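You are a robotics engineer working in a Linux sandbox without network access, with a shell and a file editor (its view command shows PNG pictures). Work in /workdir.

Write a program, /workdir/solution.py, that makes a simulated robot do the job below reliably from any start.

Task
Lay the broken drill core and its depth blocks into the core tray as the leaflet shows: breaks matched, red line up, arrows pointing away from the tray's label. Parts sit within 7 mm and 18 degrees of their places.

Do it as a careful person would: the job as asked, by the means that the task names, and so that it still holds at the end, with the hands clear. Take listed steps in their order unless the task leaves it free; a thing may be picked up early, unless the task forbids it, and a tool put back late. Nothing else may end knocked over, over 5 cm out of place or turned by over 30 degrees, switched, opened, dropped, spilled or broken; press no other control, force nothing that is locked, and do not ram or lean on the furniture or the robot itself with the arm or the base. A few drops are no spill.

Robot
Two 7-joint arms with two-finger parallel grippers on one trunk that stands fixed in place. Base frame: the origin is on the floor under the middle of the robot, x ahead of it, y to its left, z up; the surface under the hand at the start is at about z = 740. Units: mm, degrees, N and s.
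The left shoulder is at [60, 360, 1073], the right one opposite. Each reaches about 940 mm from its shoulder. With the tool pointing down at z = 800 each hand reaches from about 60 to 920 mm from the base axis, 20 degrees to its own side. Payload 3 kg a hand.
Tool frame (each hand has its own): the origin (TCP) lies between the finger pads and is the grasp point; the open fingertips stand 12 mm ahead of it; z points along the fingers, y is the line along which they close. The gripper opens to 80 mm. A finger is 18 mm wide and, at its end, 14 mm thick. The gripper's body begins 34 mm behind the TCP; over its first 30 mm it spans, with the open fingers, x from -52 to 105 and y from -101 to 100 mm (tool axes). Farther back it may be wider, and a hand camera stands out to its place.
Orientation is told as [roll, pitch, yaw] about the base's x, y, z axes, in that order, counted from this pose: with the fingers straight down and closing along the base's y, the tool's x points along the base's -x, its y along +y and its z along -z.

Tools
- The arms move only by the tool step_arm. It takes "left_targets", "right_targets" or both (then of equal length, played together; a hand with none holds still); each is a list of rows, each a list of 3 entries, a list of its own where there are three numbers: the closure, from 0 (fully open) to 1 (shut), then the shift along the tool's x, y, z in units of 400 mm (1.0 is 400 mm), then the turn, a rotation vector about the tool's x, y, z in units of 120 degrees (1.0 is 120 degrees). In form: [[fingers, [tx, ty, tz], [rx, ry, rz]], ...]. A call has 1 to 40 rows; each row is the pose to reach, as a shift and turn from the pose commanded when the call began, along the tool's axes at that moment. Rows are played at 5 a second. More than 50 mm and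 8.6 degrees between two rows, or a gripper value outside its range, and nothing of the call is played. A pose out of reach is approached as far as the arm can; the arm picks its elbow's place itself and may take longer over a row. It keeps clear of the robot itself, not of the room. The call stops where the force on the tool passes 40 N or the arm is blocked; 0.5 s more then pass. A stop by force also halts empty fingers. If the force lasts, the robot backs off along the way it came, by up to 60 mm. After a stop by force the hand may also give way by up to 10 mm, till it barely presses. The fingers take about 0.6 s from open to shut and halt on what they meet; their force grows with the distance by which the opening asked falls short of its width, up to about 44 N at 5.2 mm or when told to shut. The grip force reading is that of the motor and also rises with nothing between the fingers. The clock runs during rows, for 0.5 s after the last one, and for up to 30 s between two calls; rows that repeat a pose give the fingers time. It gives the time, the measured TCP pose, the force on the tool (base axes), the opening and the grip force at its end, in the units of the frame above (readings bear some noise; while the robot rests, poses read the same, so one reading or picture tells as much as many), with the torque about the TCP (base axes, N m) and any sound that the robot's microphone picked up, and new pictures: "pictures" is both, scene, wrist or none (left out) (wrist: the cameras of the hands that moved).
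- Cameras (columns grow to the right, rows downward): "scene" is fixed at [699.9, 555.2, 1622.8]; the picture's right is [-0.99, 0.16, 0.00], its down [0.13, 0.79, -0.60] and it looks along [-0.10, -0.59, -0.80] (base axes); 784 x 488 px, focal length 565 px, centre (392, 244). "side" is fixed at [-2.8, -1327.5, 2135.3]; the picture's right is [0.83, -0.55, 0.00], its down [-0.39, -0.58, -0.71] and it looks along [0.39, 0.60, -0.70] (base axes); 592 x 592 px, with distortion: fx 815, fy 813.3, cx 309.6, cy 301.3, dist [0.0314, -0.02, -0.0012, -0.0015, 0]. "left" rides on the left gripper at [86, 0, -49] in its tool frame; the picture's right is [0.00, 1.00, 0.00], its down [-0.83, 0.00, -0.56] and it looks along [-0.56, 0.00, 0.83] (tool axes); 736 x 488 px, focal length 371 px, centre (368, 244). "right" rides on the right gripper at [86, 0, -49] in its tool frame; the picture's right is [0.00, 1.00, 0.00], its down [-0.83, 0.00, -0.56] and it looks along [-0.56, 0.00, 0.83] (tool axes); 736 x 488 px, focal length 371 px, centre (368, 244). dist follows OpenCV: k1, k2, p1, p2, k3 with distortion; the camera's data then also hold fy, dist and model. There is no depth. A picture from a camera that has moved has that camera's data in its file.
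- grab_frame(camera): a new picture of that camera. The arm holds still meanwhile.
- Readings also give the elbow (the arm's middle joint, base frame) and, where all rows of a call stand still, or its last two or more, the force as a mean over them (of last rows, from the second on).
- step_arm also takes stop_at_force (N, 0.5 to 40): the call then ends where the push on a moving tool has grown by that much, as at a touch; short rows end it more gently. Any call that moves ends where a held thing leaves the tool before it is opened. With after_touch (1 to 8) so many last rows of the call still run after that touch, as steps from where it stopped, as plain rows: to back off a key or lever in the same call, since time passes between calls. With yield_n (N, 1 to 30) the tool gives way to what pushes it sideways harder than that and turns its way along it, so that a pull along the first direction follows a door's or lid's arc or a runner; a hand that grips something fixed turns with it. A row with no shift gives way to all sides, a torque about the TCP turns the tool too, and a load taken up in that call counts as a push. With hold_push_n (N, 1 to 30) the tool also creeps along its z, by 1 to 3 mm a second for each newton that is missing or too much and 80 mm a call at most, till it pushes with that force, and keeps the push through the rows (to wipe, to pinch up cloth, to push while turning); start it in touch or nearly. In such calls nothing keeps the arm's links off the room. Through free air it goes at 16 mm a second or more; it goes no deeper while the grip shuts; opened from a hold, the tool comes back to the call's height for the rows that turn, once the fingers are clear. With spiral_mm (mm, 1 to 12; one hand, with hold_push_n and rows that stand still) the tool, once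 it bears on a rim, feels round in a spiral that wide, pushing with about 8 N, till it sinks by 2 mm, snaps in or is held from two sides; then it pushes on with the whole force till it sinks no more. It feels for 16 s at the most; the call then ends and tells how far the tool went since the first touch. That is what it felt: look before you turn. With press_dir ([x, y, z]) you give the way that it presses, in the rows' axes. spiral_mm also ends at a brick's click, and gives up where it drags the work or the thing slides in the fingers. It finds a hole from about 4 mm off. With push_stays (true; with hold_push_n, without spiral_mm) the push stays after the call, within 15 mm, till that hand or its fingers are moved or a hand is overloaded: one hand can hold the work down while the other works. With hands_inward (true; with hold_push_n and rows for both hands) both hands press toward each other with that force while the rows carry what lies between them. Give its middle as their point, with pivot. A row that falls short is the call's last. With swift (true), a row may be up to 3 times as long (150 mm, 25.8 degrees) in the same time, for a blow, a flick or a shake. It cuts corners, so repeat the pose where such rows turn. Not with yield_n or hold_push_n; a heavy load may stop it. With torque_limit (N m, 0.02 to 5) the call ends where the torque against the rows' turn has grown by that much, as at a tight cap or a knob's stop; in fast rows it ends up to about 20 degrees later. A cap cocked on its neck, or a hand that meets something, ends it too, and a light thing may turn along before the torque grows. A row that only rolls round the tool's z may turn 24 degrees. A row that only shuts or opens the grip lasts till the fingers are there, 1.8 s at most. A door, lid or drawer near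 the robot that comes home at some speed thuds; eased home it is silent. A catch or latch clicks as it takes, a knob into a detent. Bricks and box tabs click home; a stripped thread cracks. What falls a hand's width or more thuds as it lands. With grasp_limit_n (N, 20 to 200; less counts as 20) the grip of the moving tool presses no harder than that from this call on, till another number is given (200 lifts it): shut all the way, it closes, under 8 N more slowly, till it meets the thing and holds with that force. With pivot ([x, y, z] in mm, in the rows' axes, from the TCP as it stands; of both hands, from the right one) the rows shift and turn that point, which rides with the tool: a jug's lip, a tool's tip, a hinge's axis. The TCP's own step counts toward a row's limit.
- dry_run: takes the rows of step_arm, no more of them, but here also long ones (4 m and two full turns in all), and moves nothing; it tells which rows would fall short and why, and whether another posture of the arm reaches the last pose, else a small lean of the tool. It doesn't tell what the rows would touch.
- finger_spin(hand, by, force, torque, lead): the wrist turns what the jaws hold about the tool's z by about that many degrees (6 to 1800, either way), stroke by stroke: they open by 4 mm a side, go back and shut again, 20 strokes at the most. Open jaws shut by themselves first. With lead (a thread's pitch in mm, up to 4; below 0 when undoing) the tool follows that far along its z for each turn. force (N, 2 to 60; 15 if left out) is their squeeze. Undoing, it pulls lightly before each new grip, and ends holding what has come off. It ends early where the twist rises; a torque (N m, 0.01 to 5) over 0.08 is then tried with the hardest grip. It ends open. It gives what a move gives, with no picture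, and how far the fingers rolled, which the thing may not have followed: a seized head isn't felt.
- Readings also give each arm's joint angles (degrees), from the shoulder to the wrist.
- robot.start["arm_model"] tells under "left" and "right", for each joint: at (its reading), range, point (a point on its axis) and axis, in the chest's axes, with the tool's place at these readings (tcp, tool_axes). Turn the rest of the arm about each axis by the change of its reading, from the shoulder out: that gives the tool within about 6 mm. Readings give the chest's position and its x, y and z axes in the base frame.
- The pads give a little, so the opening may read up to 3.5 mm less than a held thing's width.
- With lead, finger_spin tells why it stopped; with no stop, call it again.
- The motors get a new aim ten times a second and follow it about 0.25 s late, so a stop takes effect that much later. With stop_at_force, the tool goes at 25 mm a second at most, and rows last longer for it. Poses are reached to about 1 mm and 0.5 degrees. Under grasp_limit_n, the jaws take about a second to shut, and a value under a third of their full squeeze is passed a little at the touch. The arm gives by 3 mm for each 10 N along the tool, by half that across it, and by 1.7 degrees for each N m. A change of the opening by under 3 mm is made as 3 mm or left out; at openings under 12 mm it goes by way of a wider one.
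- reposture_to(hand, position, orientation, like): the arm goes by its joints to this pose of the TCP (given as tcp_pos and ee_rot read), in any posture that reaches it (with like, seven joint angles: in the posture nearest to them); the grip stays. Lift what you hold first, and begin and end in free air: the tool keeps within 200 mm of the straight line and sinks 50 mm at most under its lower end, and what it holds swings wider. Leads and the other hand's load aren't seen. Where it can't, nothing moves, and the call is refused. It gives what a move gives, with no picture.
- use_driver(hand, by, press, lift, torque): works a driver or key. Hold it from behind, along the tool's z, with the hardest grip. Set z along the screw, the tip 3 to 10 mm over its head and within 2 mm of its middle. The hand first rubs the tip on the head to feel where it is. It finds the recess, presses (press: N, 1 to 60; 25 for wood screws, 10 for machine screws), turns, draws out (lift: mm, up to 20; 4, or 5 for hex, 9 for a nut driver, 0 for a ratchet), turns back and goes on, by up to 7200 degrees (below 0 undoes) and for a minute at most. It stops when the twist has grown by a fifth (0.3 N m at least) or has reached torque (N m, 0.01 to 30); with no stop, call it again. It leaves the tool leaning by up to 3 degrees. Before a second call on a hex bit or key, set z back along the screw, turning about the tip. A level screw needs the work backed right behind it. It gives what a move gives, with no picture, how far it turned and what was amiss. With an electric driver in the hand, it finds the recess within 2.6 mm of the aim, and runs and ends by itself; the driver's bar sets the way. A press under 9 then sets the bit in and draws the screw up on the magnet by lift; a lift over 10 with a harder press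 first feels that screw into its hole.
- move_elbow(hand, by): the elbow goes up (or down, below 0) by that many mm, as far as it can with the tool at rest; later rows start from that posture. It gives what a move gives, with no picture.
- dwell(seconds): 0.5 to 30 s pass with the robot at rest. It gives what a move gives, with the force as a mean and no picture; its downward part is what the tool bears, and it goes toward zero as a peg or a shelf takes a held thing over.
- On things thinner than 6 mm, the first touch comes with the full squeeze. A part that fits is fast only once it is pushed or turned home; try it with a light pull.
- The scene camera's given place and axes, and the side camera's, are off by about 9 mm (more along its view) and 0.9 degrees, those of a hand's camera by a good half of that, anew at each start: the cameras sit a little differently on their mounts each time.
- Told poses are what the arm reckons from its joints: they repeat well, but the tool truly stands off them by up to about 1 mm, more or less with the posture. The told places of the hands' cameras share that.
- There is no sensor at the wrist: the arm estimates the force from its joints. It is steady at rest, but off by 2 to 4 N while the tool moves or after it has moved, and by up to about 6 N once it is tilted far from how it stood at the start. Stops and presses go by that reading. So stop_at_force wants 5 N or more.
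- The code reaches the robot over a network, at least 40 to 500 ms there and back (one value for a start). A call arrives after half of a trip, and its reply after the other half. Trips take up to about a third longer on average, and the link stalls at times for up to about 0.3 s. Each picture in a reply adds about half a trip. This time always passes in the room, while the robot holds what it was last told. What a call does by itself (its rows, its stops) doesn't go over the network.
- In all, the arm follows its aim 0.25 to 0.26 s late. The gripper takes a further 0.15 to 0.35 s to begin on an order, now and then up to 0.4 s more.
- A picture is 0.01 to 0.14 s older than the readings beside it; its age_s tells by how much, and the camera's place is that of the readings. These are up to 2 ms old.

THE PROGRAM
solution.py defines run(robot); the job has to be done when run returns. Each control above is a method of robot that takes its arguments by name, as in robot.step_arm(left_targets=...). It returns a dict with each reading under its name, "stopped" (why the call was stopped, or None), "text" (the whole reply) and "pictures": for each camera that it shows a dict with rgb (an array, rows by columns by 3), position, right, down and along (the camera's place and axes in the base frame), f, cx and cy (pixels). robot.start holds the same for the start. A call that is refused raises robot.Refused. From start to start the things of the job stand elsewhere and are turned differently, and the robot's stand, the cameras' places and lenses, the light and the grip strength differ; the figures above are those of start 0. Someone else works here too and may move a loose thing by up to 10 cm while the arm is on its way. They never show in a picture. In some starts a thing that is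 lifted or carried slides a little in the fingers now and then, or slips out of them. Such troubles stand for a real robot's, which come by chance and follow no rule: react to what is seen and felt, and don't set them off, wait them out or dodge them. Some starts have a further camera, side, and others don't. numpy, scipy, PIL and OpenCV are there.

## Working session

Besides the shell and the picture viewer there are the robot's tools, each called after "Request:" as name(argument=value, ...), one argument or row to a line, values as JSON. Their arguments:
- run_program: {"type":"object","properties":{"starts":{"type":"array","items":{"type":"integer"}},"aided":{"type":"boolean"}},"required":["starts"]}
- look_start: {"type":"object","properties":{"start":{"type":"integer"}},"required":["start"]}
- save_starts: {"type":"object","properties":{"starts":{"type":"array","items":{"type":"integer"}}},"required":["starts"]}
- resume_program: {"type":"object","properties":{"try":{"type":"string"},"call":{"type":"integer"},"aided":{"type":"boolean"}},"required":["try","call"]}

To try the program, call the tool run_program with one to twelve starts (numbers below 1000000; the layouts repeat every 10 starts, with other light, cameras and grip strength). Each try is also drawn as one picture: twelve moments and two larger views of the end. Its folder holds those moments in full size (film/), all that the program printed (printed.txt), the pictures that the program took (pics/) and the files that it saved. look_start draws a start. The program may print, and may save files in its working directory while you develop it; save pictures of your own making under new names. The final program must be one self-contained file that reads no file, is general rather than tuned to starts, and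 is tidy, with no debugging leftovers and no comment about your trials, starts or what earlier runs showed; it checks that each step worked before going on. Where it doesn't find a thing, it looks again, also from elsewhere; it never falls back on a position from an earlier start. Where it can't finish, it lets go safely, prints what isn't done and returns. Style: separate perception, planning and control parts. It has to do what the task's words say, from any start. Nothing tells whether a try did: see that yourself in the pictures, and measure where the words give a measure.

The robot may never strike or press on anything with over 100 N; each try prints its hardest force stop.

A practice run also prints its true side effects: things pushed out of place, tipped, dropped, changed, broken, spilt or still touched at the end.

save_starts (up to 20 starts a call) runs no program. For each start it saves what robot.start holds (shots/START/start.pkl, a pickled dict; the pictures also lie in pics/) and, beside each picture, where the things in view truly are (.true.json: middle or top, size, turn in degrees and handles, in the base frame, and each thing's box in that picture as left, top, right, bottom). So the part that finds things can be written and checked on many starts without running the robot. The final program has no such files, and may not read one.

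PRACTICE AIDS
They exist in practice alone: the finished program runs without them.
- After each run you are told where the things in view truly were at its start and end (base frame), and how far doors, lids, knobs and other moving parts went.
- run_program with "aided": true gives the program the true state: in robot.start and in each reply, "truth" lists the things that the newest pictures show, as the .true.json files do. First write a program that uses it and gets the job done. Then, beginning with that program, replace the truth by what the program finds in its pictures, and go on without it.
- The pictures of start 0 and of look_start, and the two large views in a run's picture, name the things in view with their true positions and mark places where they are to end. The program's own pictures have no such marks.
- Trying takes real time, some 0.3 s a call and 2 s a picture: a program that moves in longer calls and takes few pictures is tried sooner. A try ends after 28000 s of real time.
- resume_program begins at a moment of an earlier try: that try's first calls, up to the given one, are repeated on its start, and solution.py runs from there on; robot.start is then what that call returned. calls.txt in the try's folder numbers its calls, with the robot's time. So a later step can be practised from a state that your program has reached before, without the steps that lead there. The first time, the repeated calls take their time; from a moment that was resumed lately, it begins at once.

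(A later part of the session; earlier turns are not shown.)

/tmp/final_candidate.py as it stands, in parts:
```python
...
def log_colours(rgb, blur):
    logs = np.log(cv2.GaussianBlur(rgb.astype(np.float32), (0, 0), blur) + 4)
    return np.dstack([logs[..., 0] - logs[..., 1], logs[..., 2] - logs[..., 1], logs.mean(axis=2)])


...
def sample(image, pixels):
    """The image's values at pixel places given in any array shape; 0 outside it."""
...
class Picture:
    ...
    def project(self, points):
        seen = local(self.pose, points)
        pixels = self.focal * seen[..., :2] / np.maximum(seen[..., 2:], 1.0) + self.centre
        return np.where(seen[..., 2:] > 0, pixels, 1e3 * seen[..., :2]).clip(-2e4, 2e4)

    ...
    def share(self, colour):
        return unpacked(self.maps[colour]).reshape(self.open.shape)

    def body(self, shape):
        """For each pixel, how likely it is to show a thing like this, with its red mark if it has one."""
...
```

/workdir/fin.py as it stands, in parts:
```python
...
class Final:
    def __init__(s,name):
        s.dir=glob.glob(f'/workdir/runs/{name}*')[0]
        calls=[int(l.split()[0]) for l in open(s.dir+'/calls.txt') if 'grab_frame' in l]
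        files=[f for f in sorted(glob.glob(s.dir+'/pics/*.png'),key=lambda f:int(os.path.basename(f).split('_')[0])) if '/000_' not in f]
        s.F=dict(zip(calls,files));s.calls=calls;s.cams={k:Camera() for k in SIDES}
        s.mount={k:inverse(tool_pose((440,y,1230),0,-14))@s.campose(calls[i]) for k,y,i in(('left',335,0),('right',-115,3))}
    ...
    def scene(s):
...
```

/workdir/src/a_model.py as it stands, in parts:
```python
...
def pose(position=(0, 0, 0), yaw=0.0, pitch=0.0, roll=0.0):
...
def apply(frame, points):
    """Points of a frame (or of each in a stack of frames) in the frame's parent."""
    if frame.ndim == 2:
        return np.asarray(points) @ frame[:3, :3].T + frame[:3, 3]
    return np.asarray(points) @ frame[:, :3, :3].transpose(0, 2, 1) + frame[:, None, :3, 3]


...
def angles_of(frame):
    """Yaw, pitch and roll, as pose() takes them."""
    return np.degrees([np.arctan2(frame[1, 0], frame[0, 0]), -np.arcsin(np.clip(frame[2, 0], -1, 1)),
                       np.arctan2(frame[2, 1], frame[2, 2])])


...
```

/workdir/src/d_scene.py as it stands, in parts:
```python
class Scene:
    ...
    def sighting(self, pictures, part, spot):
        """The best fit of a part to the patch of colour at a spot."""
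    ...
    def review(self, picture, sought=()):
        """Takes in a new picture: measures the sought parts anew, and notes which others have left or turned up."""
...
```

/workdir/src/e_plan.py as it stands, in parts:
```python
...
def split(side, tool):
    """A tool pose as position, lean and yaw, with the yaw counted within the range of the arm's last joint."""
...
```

Request:
run_program(
  starts=[108,109,110,111,112,113],
)

```text
start 108: the program ran to its end; ended at 660 s after 294 calls; force stops 0; side effects: none; picture: runs/063_start108/film.png
truly, at the start (base frame, mm): yellow depth block middle [592.0, -20.0, 760.0], turned -16.0 degrees; short laterite piece middle [559.0, -237.0, 758.0], turned 165.0 degrees; long laterite piece middle [782.0, 230.0, 766.0], turned -87.0 degrees; short sandstone piece middle [562.0, 103.0, 758.0], turned 60.0 degrees; long sandstone piece middle [700.0, -420.0, 766.0], turned -90.0 degrees; green depth block middle [577.0, -87.0, 760.0], turned -150.0 degrees; long marl piece middle [872.0, 279.0, 758.0], turned -92.0 degrees; short marl piece middle [846.0, -437.0, 758.0], turned 88.0 degrees; long limestone piece middle [632.0, -426.0, 766.0], turned 90.0 degrees; short limestone piece middle [541.0, 237.0, 758.0], turned 17.0 degrees; red depth block middle [551.0, -142.0, 760.0], turned -77.0 degrees; short basalt piece middle [551.0, -416.0, 758.0], turned 65.0 degrees; long basalt piece middle [715.0, 221.0, 766.0], turned -87.0 degrees; short granite piece middle [775.0, 359.0, 766.0], turned 93.0 degrees; long granite piece middle [769.0, -281.0, 766.0], turned 90.0 degrees; white depth block middle [542.0, -314.0, 760.0], turned 55.0 degrees
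truly, at the end (base frame, mm): yellow depth block middle [773.0, 83.0, 765.0], turned 90.0 degrees; short laterite piece middle [774.0, 40.0, 763.0], turned -90.0 degrees; long laterite piece middle [774.0, -28.0, 763.0], turned -90.0 degrees; short sandstone piece middle [772.0, -99.0, 763.0], turned -90.0 degrees; long sandstone piece middle [773.0, -164.0, 763.0], turned -90.0 degrees; green depth block middle [715.0, 84.0, 765.0], turned 90.0 degrees; long marl piece middle [714.0, 25.0, 763.0], turned -90.0 degrees; short marl piece middle [715.0, -39.0, 763.0], turned -90.0 degrees; long limestone piece middle [715.0, -111.0, 763.0], turned -90.0 degrees; short limestone piece middle [715.0, -180.0, 763.0], turned -91.0 degrees; red depth block middle [657.0, 84.0, 765.0], turned -90.0 degrees; short basalt piece middle [656.0, 44.0, 763.0], turned -90.0 degrees; long basalt piece middle [656.0, -22.0, 763.0], turned -90.0 degrees; short granite piece middle [658.0, -84.0, 763.0], turned -90.0 degrees; long granite piece middle [657.0, -150.0, 763.0], turned -90.0 degrees; white depth block middle [657.0, -202.0, 765.0], turned 90.0 degrees
Done: all parts are seen within 2.3 mm and 2.7 degrees of their places.

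start 109: the program ran to its end; ended at 980 s after 401 calls; force stops 0; side effects: none; picture: runs/063_start109/film.png
truly, at the start (base frame, mm): yellow depth block middle [543.0, -304.0, 760.0], turned -26.0 degrees; short laterite piece middle [632.0, -300.0, 766.0], turned -90.0 degrees; long laterite piece middle [557.0, 163.0, 758.0], turned -108.0 degrees; short sandstone piece middle [632.0, 195.0, 766.0], turned 90.0 degrees; long sandstone piece middle [700.0, -419.0, 766.0], turned -90.0 degrees; green depth block middle [553.0, 55.0, 760.0], turned -25.0 degrees; long marl piece middle [687.0, 446.0, 758.0], turned 108.0 degrees; short marl piece middle [951.0, -344.0, 758.0], turned -109.0 degrees; long limestone piece middle [547.0, -460.0, 758.0], turned -123.0 degrees; short limestone piece middle [545.0, 309.0, 758.0], turned -86.0 degrees; red depth block middle [569.0, -207.0, 760.0], turned 47.0 degrees; short basalt piece middle [547.0, -118.0, 758.0], turned -107.0 degrees; long basalt piece middle [921.0, 272.0, 758.0], turned -88.0 degrees; short granite piece middle [850.0, 193.0, 758.0], turned 178.0 degrees; long granite piece middle [768.0, -305.0, 766.0], turned -90.0 degrees; white depth block middle [561.0, -16.0, 760.0], turned -38.0 degrees
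truly, at the end (base frame, mm): yellow depth block middle [773.0, 83.0, 765.0], turned 90.0 degrees; short laterite piece middle [773.0, 40.0, 763.0], turned -90.0 degrees; long laterite piece middle [773.0, -27.0, 763.0], turned -90.0 degrees; short sandstone piece middle [772.0, -98.0, 763.0], turned -90.0 degrees; long sandstone piece middle [773.0, -163.0, 763.0], turned -90.0 degrees; green depth block middle [714.0, 84.0, 765.0], turned 90.0 degrees; long marl piece middle [715.0, 25.0, 763.0], turned -90.0 degrees; short marl piece middle [714.0, -40.0, 763.0], turned -90.0 degrees; long limestone piece middle [715.0, -113.0, 763.0], turned -90.0 degrees; short limestone piece middle [714.0, -179.0, 763.0], turned -90.0 degrees; red depth block middle [657.0, 84.0, 765.0], turned 90.0 degrees; short basalt piece middle [657.0, 42.0, 763.0], turned -90.0 degrees; long basalt piece middle [656.0, -22.0, 763.0], turned -90.0 degrees; short granite piece middle [656.0, -83.0, 763.0], turned -90.0 degrees; long granite piece middle [657.0, -150.0, 763.0], turned -90.0 degrees; white depth block middle [656.0, -202.0, 765.0], turned 90.0 degrees
The long marl piece slipped out of the hand.
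Done: all parts are seen within 2.4 mm and 3.2 degrees of their places.

start 110: the program ran to its end; ended at 721 s after 327 calls; force stops 0; side effects: none; picture: runs/063_start110/film.png
truly, at the start (base frame, mm): yellow depth block middle [546.0, -277.0, 760.0], turned -91.0 degrees; short laterite piece middle [527.0, -506.0, 758.0], turned -99.0 degrees; long laterite piece middle [551.0, 123.0, 758.0], turned -102.0 degrees; short sandstone piece middle [874.0, 223.0, 758.0], turned 43.0 degrees; long sandstone piece middle [707.0, -614.0, 766.0], turned -91.0 degrees; green depth block middle [561.0, -435.0, 760.0], turned -51.0 degrees; long marl piece middle [632.0, 121.0, 766.0], turned -90.0 degrees; short marl piece middle [906.0, -617.0, 758.0], turned -39.0 degrees; long limestone piece middle [639.0, -619.0, 766.0], turned 89.0 degrees; short limestone piece middle [648.0, 250.0, 758.0], turned 63.0 degrees; red depth block middle [553.0, -97.0, 760.0], turned 167.0 degrees; short basalt piece middle [708.0, -491.0, 766.0], turned -91.0 degrees; long basalt piece middle [700.0, 6.0, 766.0], turned -90.0 degrees; short granite piece middle [897.0, 88.0, 758.0], turned 178.0 degrees; long granite piece middle [567.0, -618.0, 758.0], turned -57.0 degrees; white depth block middle [564.0, -161.0, 760.0], turned 83.0 degrees
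truly, at the end (base frame, mm): yellow depth block middle [772.0, -117.0, 765.0], turned 90.0 degrees; short laterite piece middle [773.0, -160.0, 763.0], turned -90.0 degrees; long laterite piece middle [773.0, -228.0, 763.0], turned -90.0 degrees; short sandstone piece middle [773.0, -300.0, 763.0], turned -90.0 degrees; long sandstone piece middle [774.0, -364.0, 763.0], turned -90.0 degrees; green depth block middle [715.0, -118.0, 765.0], turned 90.0 degrees; long marl piece middle [715.0, -175.0, 763.0], turned -90.0 degrees; short marl piece middle [714.0, -240.0, 763.0], turned -90.0 degrees; long limestone piece middle [715.0, -313.0, 763.0], turned -90.0 degrees; short limestone piece middle [716.0, -379.0, 763.0], turned -90.0 degrees; red depth block middle [657.0, -116.0, 765.0], turned -90.0 degrees; short basalt piece middle [656.0, -158.0, 763.0], turned -90.0 degrees; long basalt piece middle [657.0, -222.0, 763.0], turned -90.0 degrees; short granite piece middle [657.0, -282.0, 763.0], turned -89.0 degrees; long granite piece middle [657.0, -350.0, 763.0], turned -90.0 degrees; white depth block middle [657.0, -401.0, 765.0], turned 90.0 degrees
Done: all parts are seen within 1.5 mm and 1.9 degrees of their places.

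start 111: the program ran to its end; ended at 831 s after 395 calls; force stops 0; side effects: none; picture: runs/063_start111/film.png
truly, at the start (base frame, mm): yellow depth block middle [581.0, -92.0, 760.0], turned -27.0 degrees; short laterite piece middle [682.0, -300.0, 766.0], turned -90.0 degrees; long laterite piece middle [905.0, 194.0, 758.0], turned 165.0 degrees; short sandstone piece middle [919.0, 297.0, 758.0], turned 98.0 degrees; long sandstone piece middle [588.0, -395.0, 758.0], turned 87.0 degrees; green depth block middle [600.0, 8.0, 760.0], turned -39.0 degrees; long marl piece middle [692.0, 319.0, 766.0], turned -90.0 degrees; short marl piece middle [818.0, -439.0, 766.0], turned -90.0 degrees; long limestone piece middle [618.0, -528.0, 758.0], turned -16.0 degrees; short limestone piece middle [604.0, 266.0, 758.0], turned -61.0 degrees; red depth block middle [593.0, -254.0, 760.0], turned 81.0 degrees; short basalt piece middle [926.0, -366.0, 758.0], turned 81.0 degrees; long basalt piece middle [760.0, 204.0, 766.0], turned -90.0 degrees; short granite piece middle [689.0, 435.0, 758.0], turned -160.0 degrees; long granite piece middle [818.0, -305.0, 766.0], turned -90.0 degrees; white depth block middle [601.0, 103.0, 760.0], turned -24.0 degrees
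truly, at the end (base frame, mm): yellow depth block middle [822.0, 83.0, 765.0], turned 90.0 degrees; short laterite piece middle [823.0, 40.0, 763.0], turned -90.0 degrees; long laterite piece middle [823.0, -28.0, 763.0], turned -89.0 degrees; short sandstone piece middle [822.0, -98.0, 763.0], turned -90.0 degrees; long sandstone piece middle [823.0, -163.0, 763.0], turned -90.0 degrees; green depth block middle [765.0, 84.0, 765.0], turned -90.0 degrees; long marl piece middle [765.0, 25.0, 763.0], turned -90.0 degrees; short marl piece middle [765.0, -40.0, 763.0], turned -90.0 degrees; long limestone piece middle [765.0, -112.0, 763.0], turned -91.0 degrees; short limestone piece middle [764.0, -179.0, 763.0], turned -90.0 degrees; red depth block middle [707.0, 83.0, 765.0], turned 90.0 degrees; short basalt piece middle [707.0, 42.0, 763.0], turned -90.0 degrees; long basalt piece middle [707.0, -21.0, 763.0], turned -90.0 degrees; short granite piece middle [707.0, -83.0, 763.0], turned -90.0 degrees; long granite piece middle [708.0, -150.0, 763.0], turned -90.0 degrees; white depth block middle [708.0, -201.0, 765.0], turned 90.0 degrees
Done: all parts are seen within 2.2 mm and 3.5 degrees of their places.

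start 112: the program ran to its end; ended at 956 s after 412 calls; force stops 0; side effects: none; picture: runs/063_start112/film.png
truly, at the start (base frame, mm): yellow depth block middle [583.0, -143.0, 760.0], turned -170.0 degrees; short laterite piece middle [654.0, -594.0, 758.0], turned -168.0 degrees; long laterite piece middle [554.0, 113.0, 758.0], turned -68.0 degrees; short sandstone piece middle [850.0, 179.0, 758.0], turned -175.0 degrees; long sandstone piece middle [700.0, -469.0, 766.0], turned -90.0 degrees; green depth block middle [535.0, -2.0, 760.0], turned 164.0 degrees; long marl piece middle [550.0, 235.0, 758.0], turned -13.0 degrees; short marl piece middle [550.0, -336.0, 758.0], turned -122.0 degrees; long limestone piece middle [551.0, -436.0, 758.0], turned -173.0 degrees; short limestone piece middle [848.0, 369.0, 758.0], turned -54.0 degrees; red depth block middle [541.0, -202.0, 760.0], turned 148.0 degrees; short basalt piece middle [700.0, -347.0, 766.0], turned -90.0 degrees; long basalt piece middle [700.0, 156.0, 766.0], turned -90.0 degrees; short granite piece middle [768.0, 290.0, 766.0], turned 90.0 degrees; long granite piece middle [548.0, -532.0, 758.0], turned -175.0 degrees; white depth block middle [586.0, -83.0, 760.0], turned -100.0 degrees
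truly, at the end (base frame, mm): yellow depth block middle [773.0, 33.0, 765.0], turned -91.0 degrees; short laterite piece middle [773.0, -10.0, 763.0], turned -90.0 degrees; long laterite piece middle [774.0, -77.0, 763.0], turned -90.0 degrees; short sandstone piece middle [772.0, -151.0, 763.0], turned -90.0 degrees; long sandstone piece middle [773.0, -214.0, 763.0], turned -89.0 degrees; green depth block middle [715.0, 34.0, 765.0], turned -90.0 degrees; long marl piece middle [714.0, -25.0, 763.0], turned -90.0 degrees; short marl piece middle [715.0, -90.0, 763.0], turned -91.0 degrees; long limestone piece middle [716.0, -162.0, 763.0], turned -90.0 degrees; short limestone piece middle [715.0, -229.0, 763.0], turned -91.0 degrees; red depth block middle [657.0, 34.0, 765.0], turned -90.0 degrees; short basalt piece middle [657.0, -8.0, 763.0], turned -91.0 degrees; long basalt piece middle [657.0, -72.0, 763.0], turned -90.0 degrees; short granite piece middle [656.0, -133.0, 763.0], turned -90.0 degrees; long granite piece middle [656.0, -200.0, 763.0], turned -90.0 degrees; white depth block middle [658.0, -252.0, 765.0], turned -90.0 degrees
The long laterite piece slipped out of the hand.
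Done: all parts are seen within 1.7 mm and 2.7 degrees of their places.

start 113: the program ran to its end; ended at 800 s after 347 calls; force stops 0; side effects: none; picture: runs/063_start113/film.png
truly, at the start (base frame, mm): yellow depth block middle [588.0, -174.0, 760.0], turned 167.0 degrees; short laterite piece middle [905.0, -544.0, 758.0], turned -172.0 degrees; long laterite piece middle [749.0, 337.0, 758.0], turned 142.0 degrees; short sandstone piece middle [635.0, -16.0, 758.0], turned -107.0 degrees; long sandstone piece middle [750.0, -519.0, 766.0], turned -90.0 degrees; green depth block middle [607.0, 122.0, 760.0], turned 31.0 degrees; long marl piece middle [682.0, 221.0, 766.0], turned -90.0 degrees; short marl piece middle [818.0, -539.0, 766.0], turned -90.0 degrees; long limestone piece middle [666.0, -654.0, 758.0], turned -28.0 degrees; short limestone piece middle [601.0, 245.0, 758.0], turned 179.0 degrees; red depth block middle [622.0, -286.0, 760.0], turned 164.0 degrees; short basalt piece middle [750.0, -397.0, 766.0], turned -90.0 degrees; long basalt piece middle [750.0, 106.0, 766.0], turned -90.0 degrees; short granite piece middle [915.0, 209.0, 758.0], turned -78.0 degrees; long granite piece middle [607.0, -423.0, 758.0], turned 71.0 degrees; white depth block middle [593.0, -100.0, 760.0], turned 134.0 degrees
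truly, at the end (base frame, mm): yellow depth block middle [824.0, -16.0, 765.0], turned -90.0 degrees; short laterite piece middle [823.0, -59.0, 763.0], turned -90.0 degrees; long laterite piece middle [823.0, -128.0, 763.0], turned -90.0 degrees; short sandstone piece middle [822.0, -199.0, 763.0], turned -90.0 degrees; long sandstone piece middle [824.0, -264.0, 763.0], turned -90.0 degrees; green depth block middle [764.0, -18.0, 765.0], turned -90.0 degrees; long marl piece middle [765.0, -75.0, 763.0], turned -90.0 degrees; short marl piece middle [765.0, -140.0, 763.0], turned -90.0 degrees; long limestone piece middle [766.0, -213.0, 763.0], turned -90.0 degrees; short limestone piece middle [765.0, -280.0, 763.0], turned -90.0 degrees; red depth block middle [707.0, -18.0, 765.0], turned -90.0 degrees; short basalt piece middle [706.0, -58.0, 763.0], turned -90.0 degrees; long basalt piece middle [707.0, -122.0, 763.0], turned -90.0 degrees; short granite piece middle [707.0, -182.0, 763.0], turned -90.0 degrees; long granite piece middle [706.0, -250.0, 763.0], turned -90.0 degrees; white depth block middle [707.0, -301.0, 765.0], turned -89.0 degrees
Done: all parts are seen within 2.7 mm and 3.9 degrees of their places.
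```

Request:
run_program(
  starts=[114,115,116,117,118,119],
)

```text
start 114: the program ran to its end; ended at 825 s after 390 calls; force stops 0; side effects: none; picture: runs/064_start114/film.png
truly, at the start (base frame, mm): yellow depth block middle [581.0, -176.0, 760.0], turned -174.0 degrees; short laterite piece middle [550.0, -373.0, 758.0], turned -57.0 degrees; long laterite piece middle [861.0, 276.0, 758.0], turned -123.0 degrees; short sandstone piece middle [648.0, 172.0, 766.0], turned 90.0 degrees; long sandstone piece middle [637.0, -600.0, 758.0], turned -27.0 degrees; green depth block middle [581.0, -10.0, 760.0], turned -46.0 degrees; long marl piece middle [648.0, 298.0, 766.0], turned -90.0 degrees; short marl piece middle [858.0, -456.0, 758.0], turned 82.0 degrees; long limestone piece middle [865.0, -376.0, 758.0], turned 2.0 degrees; short limestone piece middle [561.0, 143.0, 758.0], turned 155.0 degrees; red depth block middle [546.0, -73.0, 760.0], turned -156.0 degrees; short basalt piece middle [558.0, -460.0, 758.0], turned -90.0 degrees; long basalt piece middle [716.0, 183.0, 766.0], turned -90.0 degrees; short granite piece middle [784.0, 317.0, 766.0], turned 90.0 degrees; long granite piece middle [768.0, -355.0, 766.0], turned -90.0 degrees; white depth block middle [542.0, -230.0, 760.0], turned -86.0 degrees
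truly, at the end (base frame, mm): yellow depth block middle [773.0, 32.0, 765.0], turned -90.0 degrees; short laterite piece middle [773.0, -10.0, 763.0], turned -90.0 degrees; long laterite piece middle [774.0, -77.0, 763.0], turned -90.0 degrees; short sandstone piece middle [774.0, -150.0, 763.0], turned -90.0 degrees; long sandstone piece middle [774.0, -214.0, 763.0], turned -90.0 degrees; green depth block middle [715.0, 32.0, 765.0], turned 90.0 degrees; long marl piece middle [715.0, -25.0, 763.0], turned -90.0 degrees; short marl piece middle [715.0, -89.0, 763.0], turned -89.0 degrees; long limestone piece middle [715.0, -162.0, 763.0], turned -90.0 degrees; short limestone piece middle [716.0, -230.0, 763.0], turned -91.0 degrees; red depth block middle [658.0, 35.0, 765.0], turned 90.0 degrees; short basalt piece middle [656.0, -8.0, 763.0], turned -90.0 degrees; long basalt piece middle [657.0, -72.0, 763.0], turned -90.0 degrees; short granite piece middle [657.0, -134.0, 763.0], turned -90.0 degrees; long granite piece middle [657.0, -200.0, 763.0], turned -90.0 degrees; white depth block middle [657.0, -252.0, 765.0], turned -90.0 degrees
The long sandstone piece slipped out of the hand.
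The short basalt piece slipped out of the hand.
The short granite piece slipped out of the hand.
Done: all parts are seen within 1.9 mm and 2.7 degrees of their places.

start 115: the program ran to its end; ended at 971 s after 424 calls; force stops 0; side effects: none; picture: runs/064_start115/film.png
truly, at the start (base frame, mm): yellow depth block middle [566.0, -201.0, 760.0], turned -7.0 degrees; short laterite piece middle [581.0, -748.0, 758.0], turned -174.0 degrees; long laterite piece middle [895.0, 81.0, 758.0], turned 19.0 degrees; short sandstone piece middle [557.0, -74.0, 758.0], turned 178.0 degrees; long sandstone piece middle [700.0, -619.0, 766.0], turned -90.0 degrees; green depth block middle [570.0, -151.0, 760.0], turned 103.0 degrees; long marl piece middle [632.0, 121.0, 766.0], turned -90.0 degrees; short marl piece middle [892.0, -640.0, 758.0], turned 95.0 degrees; long limestone piece middle [632.0, -626.0, 766.0], turned 90.0 degrees; short limestone piece middle [900.0, 192.0, 758.0], turned 58.0 degrees; red depth block middle [562.0, -656.0, 760.0], turned -104.0 degrees; short basalt piece middle [700.0, -497.0, 766.0], turned -90.0 degrees; long basalt piece middle [570.0, 162.0, 758.0], turned 65.0 degrees; short granite piece middle [652.0, 250.0, 758.0], turned 33.0 degrees; long granite piece middle [555.0, -531.0, 758.0], turned 121.0 degrees; white depth block middle [559.0, 79.0, 760.0], turned -66.0 degrees
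truly, at the end (base frame, mm): yellow depth block middle [774.0, -117.0, 765.0], turned -90.0 degrees; short laterite piece middle [773.0, -159.0, 763.0], turned -90.0 degrees; long laterite piece middle [774.0, -227.0, 763.0], turned -90.0 degrees; short sandstone piece middle [773.0, -298.0, 763.0], turned -90.0 degrees; long sandstone piece middle [774.0, -365.0, 763.0], turned -90.0 degrees; green depth block middle [715.0, -117.0, 765.0], turned 90.0 degrees; long marl piece middle [716.0, -174.0, 763.0], turned -90.0 degrees; short marl piece middle [715.0, -240.0, 763.0], turned -90.0 degrees; long limestone piece middle [716.0, -313.0, 763.0], turned -90.0 degrees; short limestone piece middle [715.0, -380.0, 763.0], turned -89.0 degrees; red depth block middle [657.0, -118.0, 765.0], turned 90.0 degrees; short basalt piece middle [656.0, -158.0, 763.0], turned -90.0 degrees; long basalt piece middle [657.0, -222.0, 763.0], turned -90.0 degrees; short granite piece middle [657.0, -282.0, 763.0], turned -90.0 degrees; long granite piece middle [657.0, -350.0, 763.0], turned -90.0 degrees; white depth block middle [658.0, -402.0, 765.0], turned -90.0 degrees
The short laterite piece slipped out of the hand.
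The short marl piece slipped out of the hand.
The short marl piece slipped out of the hand.
Done: all parts are seen within 2.2 mm and 2.4 degrees of their places.

start 116: the program ran to its end; ended at 779 s after 337 calls; force stops 0; side effects: none; picture: runs/064_start116/film.png
truly, at the start (base frame, mm): yellow depth block middle [586.0, -280.0, 760.0], turned -35.0 degrees; short laterite piece middle [893.0, -456.0, 758.0], turned 47.0 degrees; long laterite piece middle [642.0, 342.0, 758.0], turned -17.0 degrees; short sandstone piece middle [568.0, -101.0, 758.0], turned -13.0 degrees; long sandstone piece middle [700.0, -519.0, 766.0], turned -90.0 degrees; green depth block middle [589.0, -8.0, 760.0], turned -93.0 degrees; long marl piece middle [544.0, 90.0, 758.0], turned 98.0 degrees; short marl piece middle [768.0, -539.0, 766.0], turned -90.0 degrees; long limestone piece middle [549.0, -422.0, 758.0], turned 168.0 degrees; short limestone piece middle [543.0, 222.0, 758.0], turned 178.0 degrees; red depth block middle [529.0, -261.0, 760.0], turned 28.0 degrees; short basalt piece middle [700.0, -397.0, 766.0], turned -90.0 degrees; long basalt piece middle [700.0, 106.0, 766.0], turned -90.0 degrees; short granite piece middle [802.0, 342.0, 758.0], turned -107.0 degrees; long granite piece middle [612.0, -605.0, 758.0], turned 164.0 degrees; white depth block middle [541.0, -173.0, 760.0], turned 146.0 degrees
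truly, at the end (base frame, mm): yellow depth block middle [773.0, -16.0, 765.0], turned -90.0 degrees; short laterite piece middle [772.0, -61.0, 763.0], turned -90.0 degrees; long laterite piece middle [773.0, -128.0, 763.0], turned -90.0 degrees; short sandstone piece middle [774.0, -198.0, 763.0], turned -90.0 degrees; long sandstone piece middle [774.0, -263.0, 763.0], turned -90.0 degrees; green depth block middle [716.0, -17.0, 765.0], turned 91.0 degrees; long marl piece middle [715.0, -75.0, 763.0], turned -90.0 degrees; short marl piece middle [715.0, -141.0, 763.0], turned -90.0 degrees; long limestone piece middle [715.0, -212.0, 763.0], turned -89.0 degrees; short limestone piece middle [714.0, -280.0, 763.0], turned -90.0 degrees; red depth block middle [658.0, -16.0, 765.0], turned -90.0 degrees; short basalt piece middle [657.0, -58.0, 763.0], turned -90.0 degrees; long basalt piece middle [657.0, -121.0, 763.0], turned -89.0 degrees; short granite piece middle [657.0, -181.0, 763.0], turned -90.0 degrees; long granite piece middle [657.0, -249.0, 763.0], turned -90.0 degrees; white depth block middle [658.0, -300.0, 765.0], turned -90.0 degrees
Done: all parts are seen within 2.1 mm and 3.8 degrees of their places.

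start 117: the program ran to its end; ended at 689 s after 308 calls; force stops 0; side effects: none; picture: runs/064_start117/film.png
truly, at the start (base frame, mm): yellow depth block middle [552.0, -144.0, 760.0], turned 154.0 degrees; short laterite piece middle [549.0, -389.0, 758.0], turned -38.0 degrees; long laterite piece middle [548.0, 293.0, 758.0], turned -125.0 degrees; short sandstone piece middle [537.0, 156.0, 758.0], turned -127.0 degrees; long sandstone piece middle [548.0, -486.0, 758.0], turned -52.0 degrees; green depth block middle [541.0, -53.0, 760.0], turned -92.0 degrees; long marl piece middle [632.0, 221.0, 766.0], turned -90.0 degrees; short marl piece middle [877.0, -532.0, 758.0], turned -83.0 degrees; long limestone piece middle [632.0, -526.0, 766.0], turned 90.0 degrees; short limestone piece middle [858.0, 323.0, 758.0], turned 88.0 degrees; red depth block middle [564.0, 39.0, 760.0], turned 5.0 degrees; short basalt piece middle [700.0, -397.0, 766.0], turned -90.0 degrees; long basalt piece middle [700.0, 106.0, 766.0], turned -90.0 degrees; short granite piece middle [768.0, 240.0, 766.0], turned 90.0 degrees; long granite piece middle [768.0, -405.0, 766.0], turned -90.0 degrees; white depth block middle [548.0, -266.0, 760.0], turned 92.0 degrees
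truly, at the end (base frame, mm): yellow depth block middle [773.0, -17.0, 765.0], turned 89.0 degrees; short laterite piece middle [773.0, -61.0, 763.0], turned -90.0 degrees; long laterite piece middle [773.0, -129.0, 763.0], turned -90.0 degrees; short sandstone piece middle [773.0, -199.0, 763.0], turned -90.0 degrees; long sandstone piece middle [773.0, -264.0, 763.0], turned -90.0 degrees; green depth block middle [715.0, -17.0, 765.0], turned -90.0 degrees; long marl piece middle [715.0, -75.0, 763.0], turned -90.0 degrees; short marl piece middle [715.0, -141.0, 763.0], turned -90.0 degrees; long limestone piece middle [715.0, -212.0, 763.0], turned -90.0 degrees; short limestone piece middle [715.0, -279.0, 763.0], turned -90.0 degrees; red depth block middle [657.0, -16.0, 765.0], turned -90.0 degrees; short basalt piece middle [656.0, -57.0, 763.0], turned -91.0 degrees; long basalt piece middle [657.0, -122.0, 763.0], turned -90.0 degrees; short granite piece middle [657.0, -183.0, 763.0], turned -90.0 degrees; long granite piece middle [658.0, -249.0, 763.0], turned -90.0 degrees; white depth block middle [657.0, -301.0, 765.0], turned 90.0 degrees
Done: all parts are seen within 1.9 mm and 3.3 degrees of their places.

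start 118: the program ran to its end; ended at 760 s after 342 calls; force stops 0; side effects: none; picture: runs/064_start118/film.png
truly, at the start (base frame, mm): yellow depth block middle [592.0, -19.0, 760.0], turned -16.0 degrees; short laterite piece middle [560.0, -237.0, 758.0], turned 165.0 degrees; long laterite piece middle [782.0, 230.0, 766.0], turned -87.0 degrees; short sandstone piece middle [562.0, 103.0, 758.0], turned 60.0 degrees; long sandstone piece middle [700.0, -419.0, 766.0], turned -90.0 degrees; green depth block middle [577.0, -87.0, 760.0], turned -150.0 degrees; long marl piece middle [872.0, 279.0, 758.0], turned -92.0 degrees; short marl piece middle [846.0, -437.0, 758.0], turned 88.0 degrees; long limestone piece middle [632.0, -426.0, 766.0], turned 90.0 degrees; short limestone piece middle [541.0, 237.0, 758.0], turned 17.0 degrees; red depth block middle [551.0, -142.0, 760.0], turned -77.0 degrees; short basalt piece middle [551.0, -416.0, 758.0], turned 65.0 degrees; long basalt piece middle [715.0, 221.0, 766.0], turned -87.0 degrees; short granite piece middle [775.0, 359.0, 766.0], turned 93.0 degrees; long granite piece middle [769.0, -280.0, 766.0], turned 90.0 degrees; white depth block middle [542.0, -314.0, 760.0], turned 55.0 degrees
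truly, at the end (base frame, mm): yellow depth block middle [773.0, 83.0, 765.0], turned 90.0 degrees; short laterite piece middle [773.0, 40.0, 763.0], turned -90.0 degrees; long laterite piece middle [773.0, -27.0, 763.0], turned -90.0 degrees; short sandstone piece middle [772.0, -99.0, 763.0], turned -90.0 degrees; long sandstone piece middle [773.0, -163.0, 763.0], turned -90.0 degrees; green depth block middle [715.0, 84.0, 765.0], turned 90.0 degrees; long marl piece middle [714.0, 24.0, 763.0], turned -90.0 degrees; short marl piece middle [715.0, -40.0, 763.0], turned -90.0 degrees; long limestone piece middle [715.0, -113.0, 763.0], turned -90.0 degrees; short limestone piece middle [715.0, -179.0, 763.0], turned -91.0 degrees; red depth block middle [657.0, 84.0, 765.0], turned -90.0 degrees; short basalt piece middle [656.0, 42.0, 763.0], turned -90.0 degrees; long basalt piece middle [657.0, -22.0, 763.0], turned -90.0 degrees; short granite piece middle [657.0, -83.0, 763.0], turned -90.0 degrees; long granite piece middle [657.0, -150.0, 763.0], turned -90.0 degrees; white depth block middle [658.0, -201.0, 765.0], turned 91.0 degrees
Done: all parts are seen within 1.3 mm and 2.3 degrees of their places.

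start 119: the program ran to its end; ended at 1249 s after 480 calls; force stops 0; side effects: none; picture: runs/064_start119/film.png
truly, at the start (base frame, mm): yellow depth block middle [543.0, -304.0, 760.0], turned -26.0 degrees; short laterite piece middle [632.0, -300.0, 766.0], turned -90.0 degrees; long laterite piece middle [557.0, 162.0, 758.0], turned -108.0 degrees; short sandstone piece middle [632.0, 195.0, 766.0], turned 90.0 degrees; long sandstone piece middle [700.0, -420.0, 766.0], turned -90.0 degrees; green depth block middle [553.0, 55.0, 760.0], turned -25.0 degrees; long marl piece middle [687.0, 446.0, 758.0], turned 108.0 degrees; short marl piece middle [951.0, -344.0, 758.0], turned -109.0 degrees; long limestone piece middle [546.0, -460.0, 758.0], turned -123.0 degrees; short limestone piece middle [545.0, 309.0, 758.0], turned -86.0 degrees; red depth block middle [569.0, -208.0, 760.0], turned 47.0 degrees; short basalt piece middle [547.0, -118.0, 758.0], turned -107.0 degrees; long basalt piece middle [921.0, 272.0, 758.0], turned -88.0 degrees; short granite piece middle [850.0, 192.0, 758.0], turned 178.0 degrees; long granite piece middle [768.0, -306.0, 766.0], turned -90.0 degrees; white depth block middle [561.0, -16.0, 760.0], turned -38.0 degrees
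truly, at the end (base frame, mm): yellow depth block middle [774.0, 83.0, 765.0], turned -90.0 degrees; short laterite piece middle [773.0, 40.0, 763.0], turned -90.0 degrees; long laterite piece middle [773.0, -28.0, 763.0], turned -90.0 degrees; short sandstone piece middle [773.0, -98.0, 763.0], turned -90.0 degrees; long sandstone piece middle [773.0, -164.0, 763.0], turned -90.0 degrees; green depth block middle [715.0, 83.0, 765.0], turned 91.0 degrees; long marl piece middle [715.0, 25.0, 763.0], turned -90.0 degrees; short marl piece middle [716.0, -41.0, 763.0], turned -90.0 degrees; long limestone piece middle [714.0, -114.0, 763.0], turned -90.0 degrees; short limestone piece middle [714.0, -180.0, 763.0], turned -90.0 degrees; red depth block middle [658.0, 84.0, 765.0], turned 90.0 degrees; short basalt piece middle [657.0, 42.0, 763.0], turned -89.0 degrees; long basalt piece middle [657.0, -24.0, 763.0], turned -90.0 degrees; short granite piece middle [657.0, -84.0, 763.0], turned -90.0 degrees; long granite piece middle [657.0, -150.0, 763.0], turned -90.0 degrees; white depth block middle [657.0, -202.0, 765.0], turned 90.0 degrees
Done: all parts are seen within 1.8 mm and 3.3 degrees of their places.
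```

View /workdir/runs/064_start119/film.png

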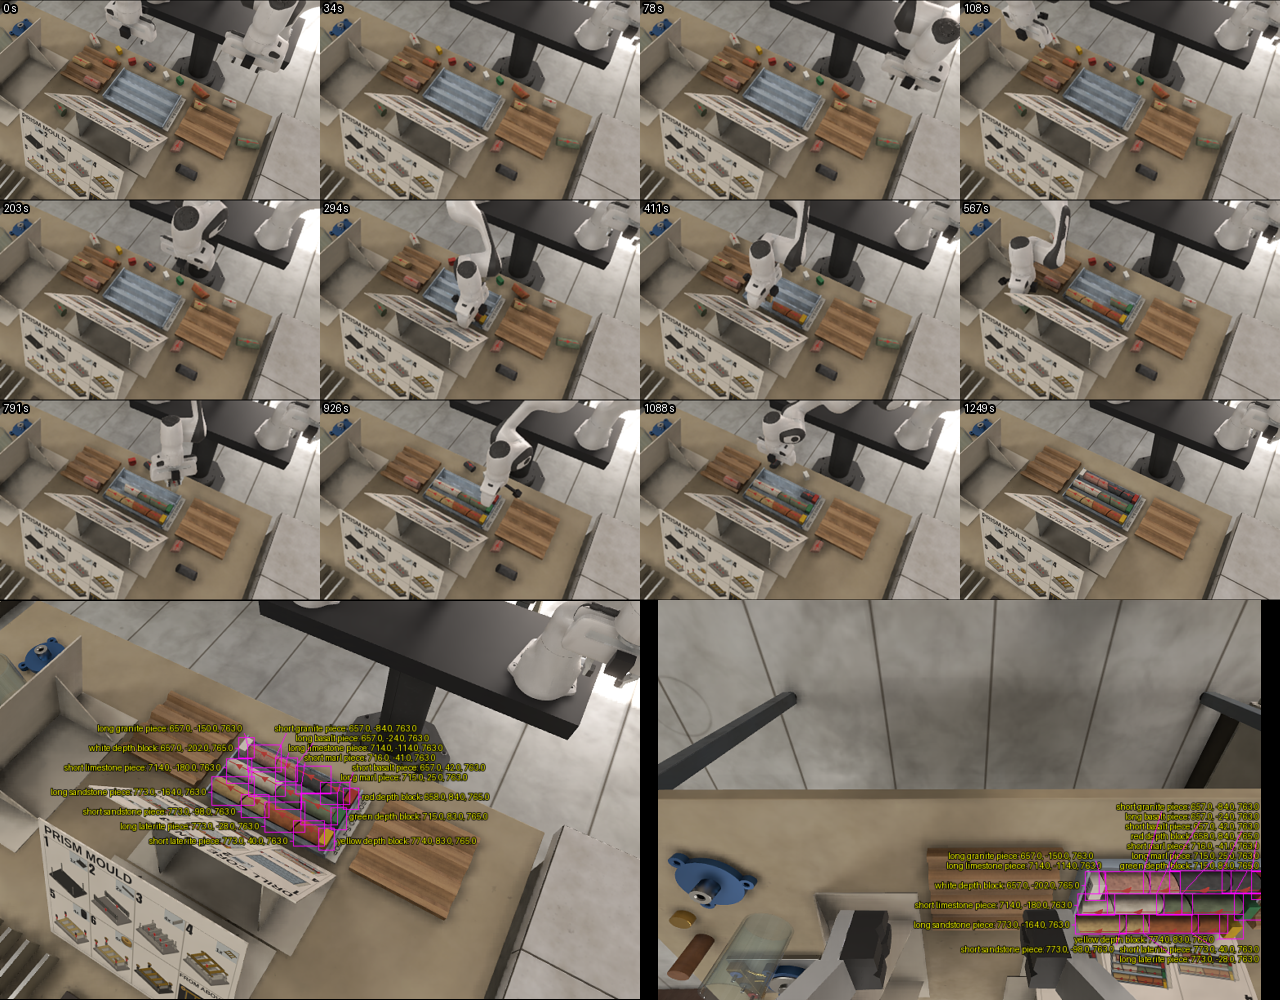

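```bash
cd /workdir; head -3 runs/064_start119/calls.txt | cut -c1-200; python - <<'EOF'
import re
L=[l for l in open('runs/064_start119/calls.txt') if l[0].isdigit() or l.strip()[:1].isdigit()]
T=[float(re.findall(r'[\d.]+',l)[1]) for l in L]
print([(i+2,round(T[i]),round(T[i+1]-T[i])) for i in range(len(T)-1) if T[i+1]-T[i]>9])
EOF
```

```text
1 4.0 s step_arm
2 7.0 s step_arm
3 7.6 s grab_frame
[(60, 121, 33), (386, 1000, 12)]
```

```bash
cd /workdir && cat > ends.py <<'EOF'
from fin import *
ims=[]
for name in sys.argv[1:]:
  for d in sorted(glob.glob(f'runs/{name}*')):
    F=Final(os.path.basename(d))
    pair=[cv2.resize(cv2.imread(F.F[n])[110:380,60:680],None,fx=.5,fy=.5,interpolation=cv2.INTER_AREA) for n in F.calls[-1:-3:-1]]
    im=np.hstack(pair);cv2.putText(im,d.split('start')[1],(5,18),0,.6,(0,255,255),2);ims.append(im)
if len(ims)%2: ims.append(ims[0]*0)
cv2.imwrite('v/a.png',np.vstack([np.hstack(ims[i:i+2]) for i in range(0,len(ims),2)]))
EOF
python ends.py 063 064; python - <<'EOF'
from fin import *
F=Final('064_start119');T={int(l.split()[0]):float(l.split()[1]) for l in open(F.dir+'/calls.txt')}
ns=[n for n in F.calls if n>60]
print(len(ns))
ims=[]
for n in ns:
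    im=cv2.resize(cv2.imread(F.F[n]),(124,82),interpolation=cv2.INTER_AREA);cv2.putText(im,'%d'%n,(2,10),0,.35,(0,255,255),1);ims.append(im)
while len(ims)%10: ims.append(ims[0]*0)
cv2.imwrite('v/b.png',np.vstack([np.hstack(ims[i:i+10]) for i in range(0,len(ims),10)]))
EOF
```

```text
92
```

View /workdir/v/a.png

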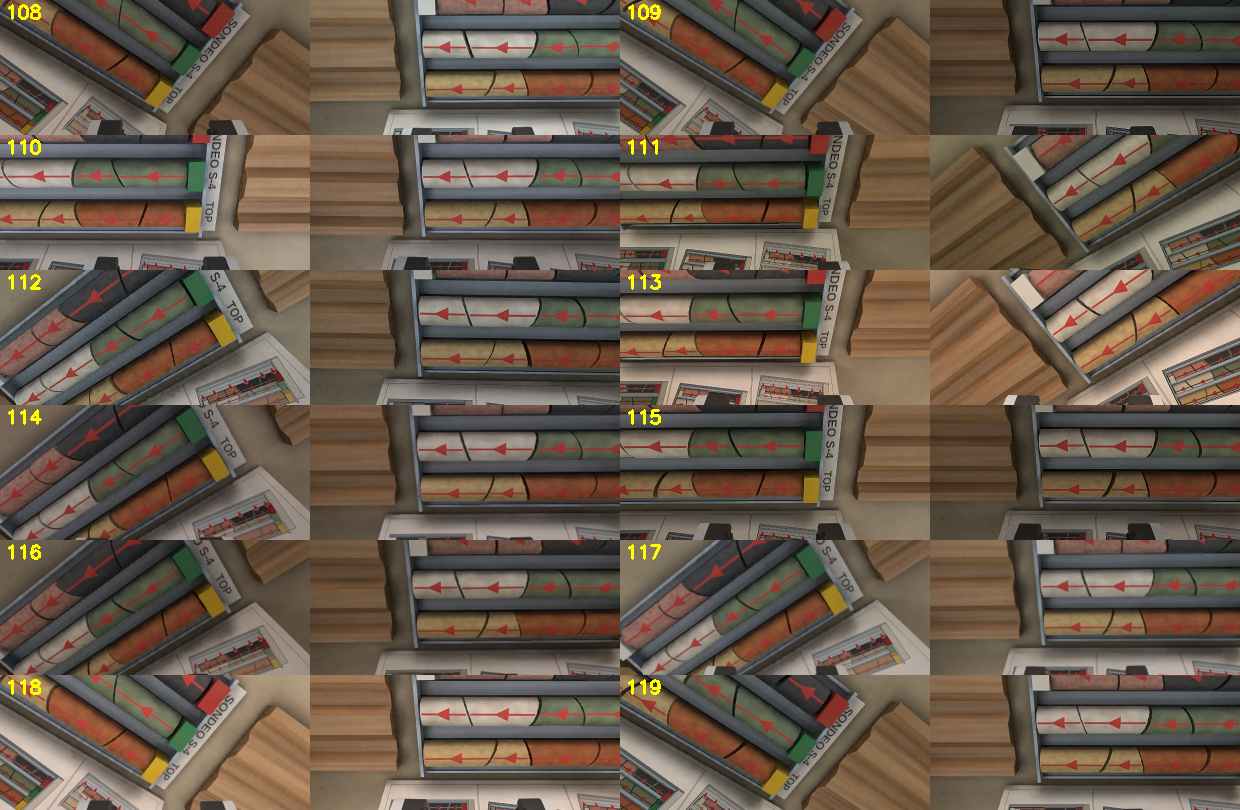

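View /workdir/v/b.png

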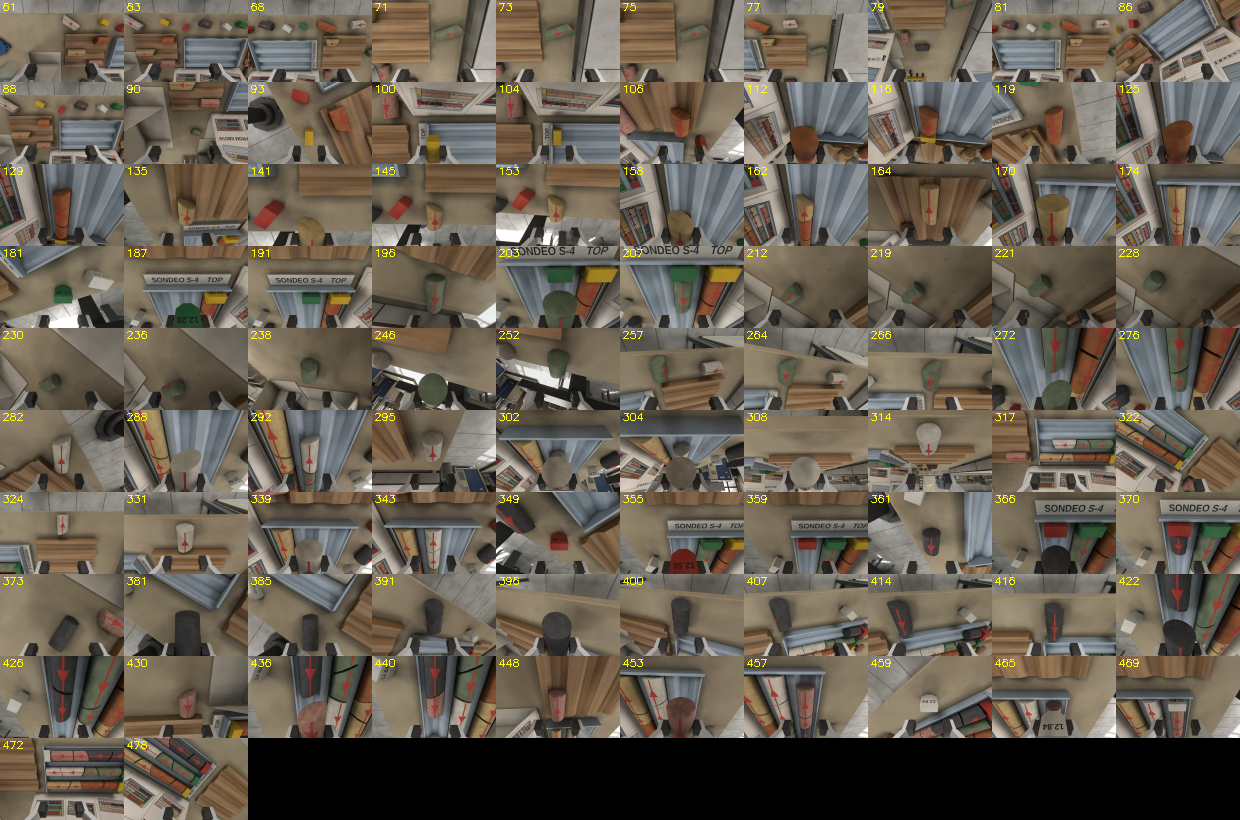

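```bash
cd /workdir && cat > t90.py <<'EOF'
from fin import *
F=Final('064_start119');S=F.scene()
print([p.name for p in S.parts if p.pose is None],{k:c.table_colour for k,c in F.cams.items()})
p=S.parts[6];ims=[]
for n in (61,63,68,71,73,75,77,79,81,86,88,90):
    pic=F.pic(n,80)
    if n in (71,77):
        f=S.sighting([pic],p,np.array([687,446,760.]));print(n,f.score,f.pose is not None and (f.pose[:3,3],angles_of(f.pose)))
        v=log_colours(pic.rgb,1.0)-pic.camera.table_colour
        pts=apply(pose((687,446,758),108),p.shape.skin*.7);c=sample(v.astype(np.float32),pic.project(pts));print(np.percentile(c,[25,50,75],axis=0).round(3).tolist())
        print('table',np.median(v[pic.share('table')>.5],axis=0).round(3).tolist())
        ims.append(np.hstack([pic.rgb[...,::-1],np.dstack([pic.body(p.shape)*255]*3).astype(np.uint8)]))
    S.review(pic);print(n,[(q.name,len(q.clues)) for q in S.parts if q.pose is None])
cv2.imwrite('v/a.png',cv2.resize(np.vstack(ims),None,fx=.7,fy=.7))
EOF
python t90.py
```

```text
['short marl piece'] {'left': array([ 0.1 , -0.2 ,  4.67], dtype=float32), 'right': array([ 0.11, -0.2 ,  4.69], dtype=float32)}
61 [('short marl piece', 0)]
63 [('short marl piece', 0)]
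68 [('short marl piece', 0)]
71 1.0340286179912368 (array([689.17, 441.98, 757.75]), array([108.13,  -0.  ,   0.14]))
[[-0.185, -0.035, -0.067], [-0.177, -0.029, -0.017], [-0.148, -0.024, 0.03]]
table [0.0010000000474974513, -0.004000000189989805, 0.11999999731779099]
71 [('short marl piece', 0)]
73 [('short marl piece', 0)]
75 [('short marl piece', 0)]
77 1.019653166486923 (array([688.75, 441.62, 757.75]), array([108.23,   0.  ,   0.67]))
[[-0.178, -0.043, -0.182], [-0.169, -0.037, -0.133], [-0.02, -0.02, -0.079]]
table [0.0020000000949949026, -0.006000000052154064, 0.04699999839067459]
77 [('short marl piece', 0)]
79 [('short marl piece', 0)]
81 [('short marl piece', 0)]
86 [('short marl piece', 0)]
88 [('short marl piece', 0)]
90 []
```

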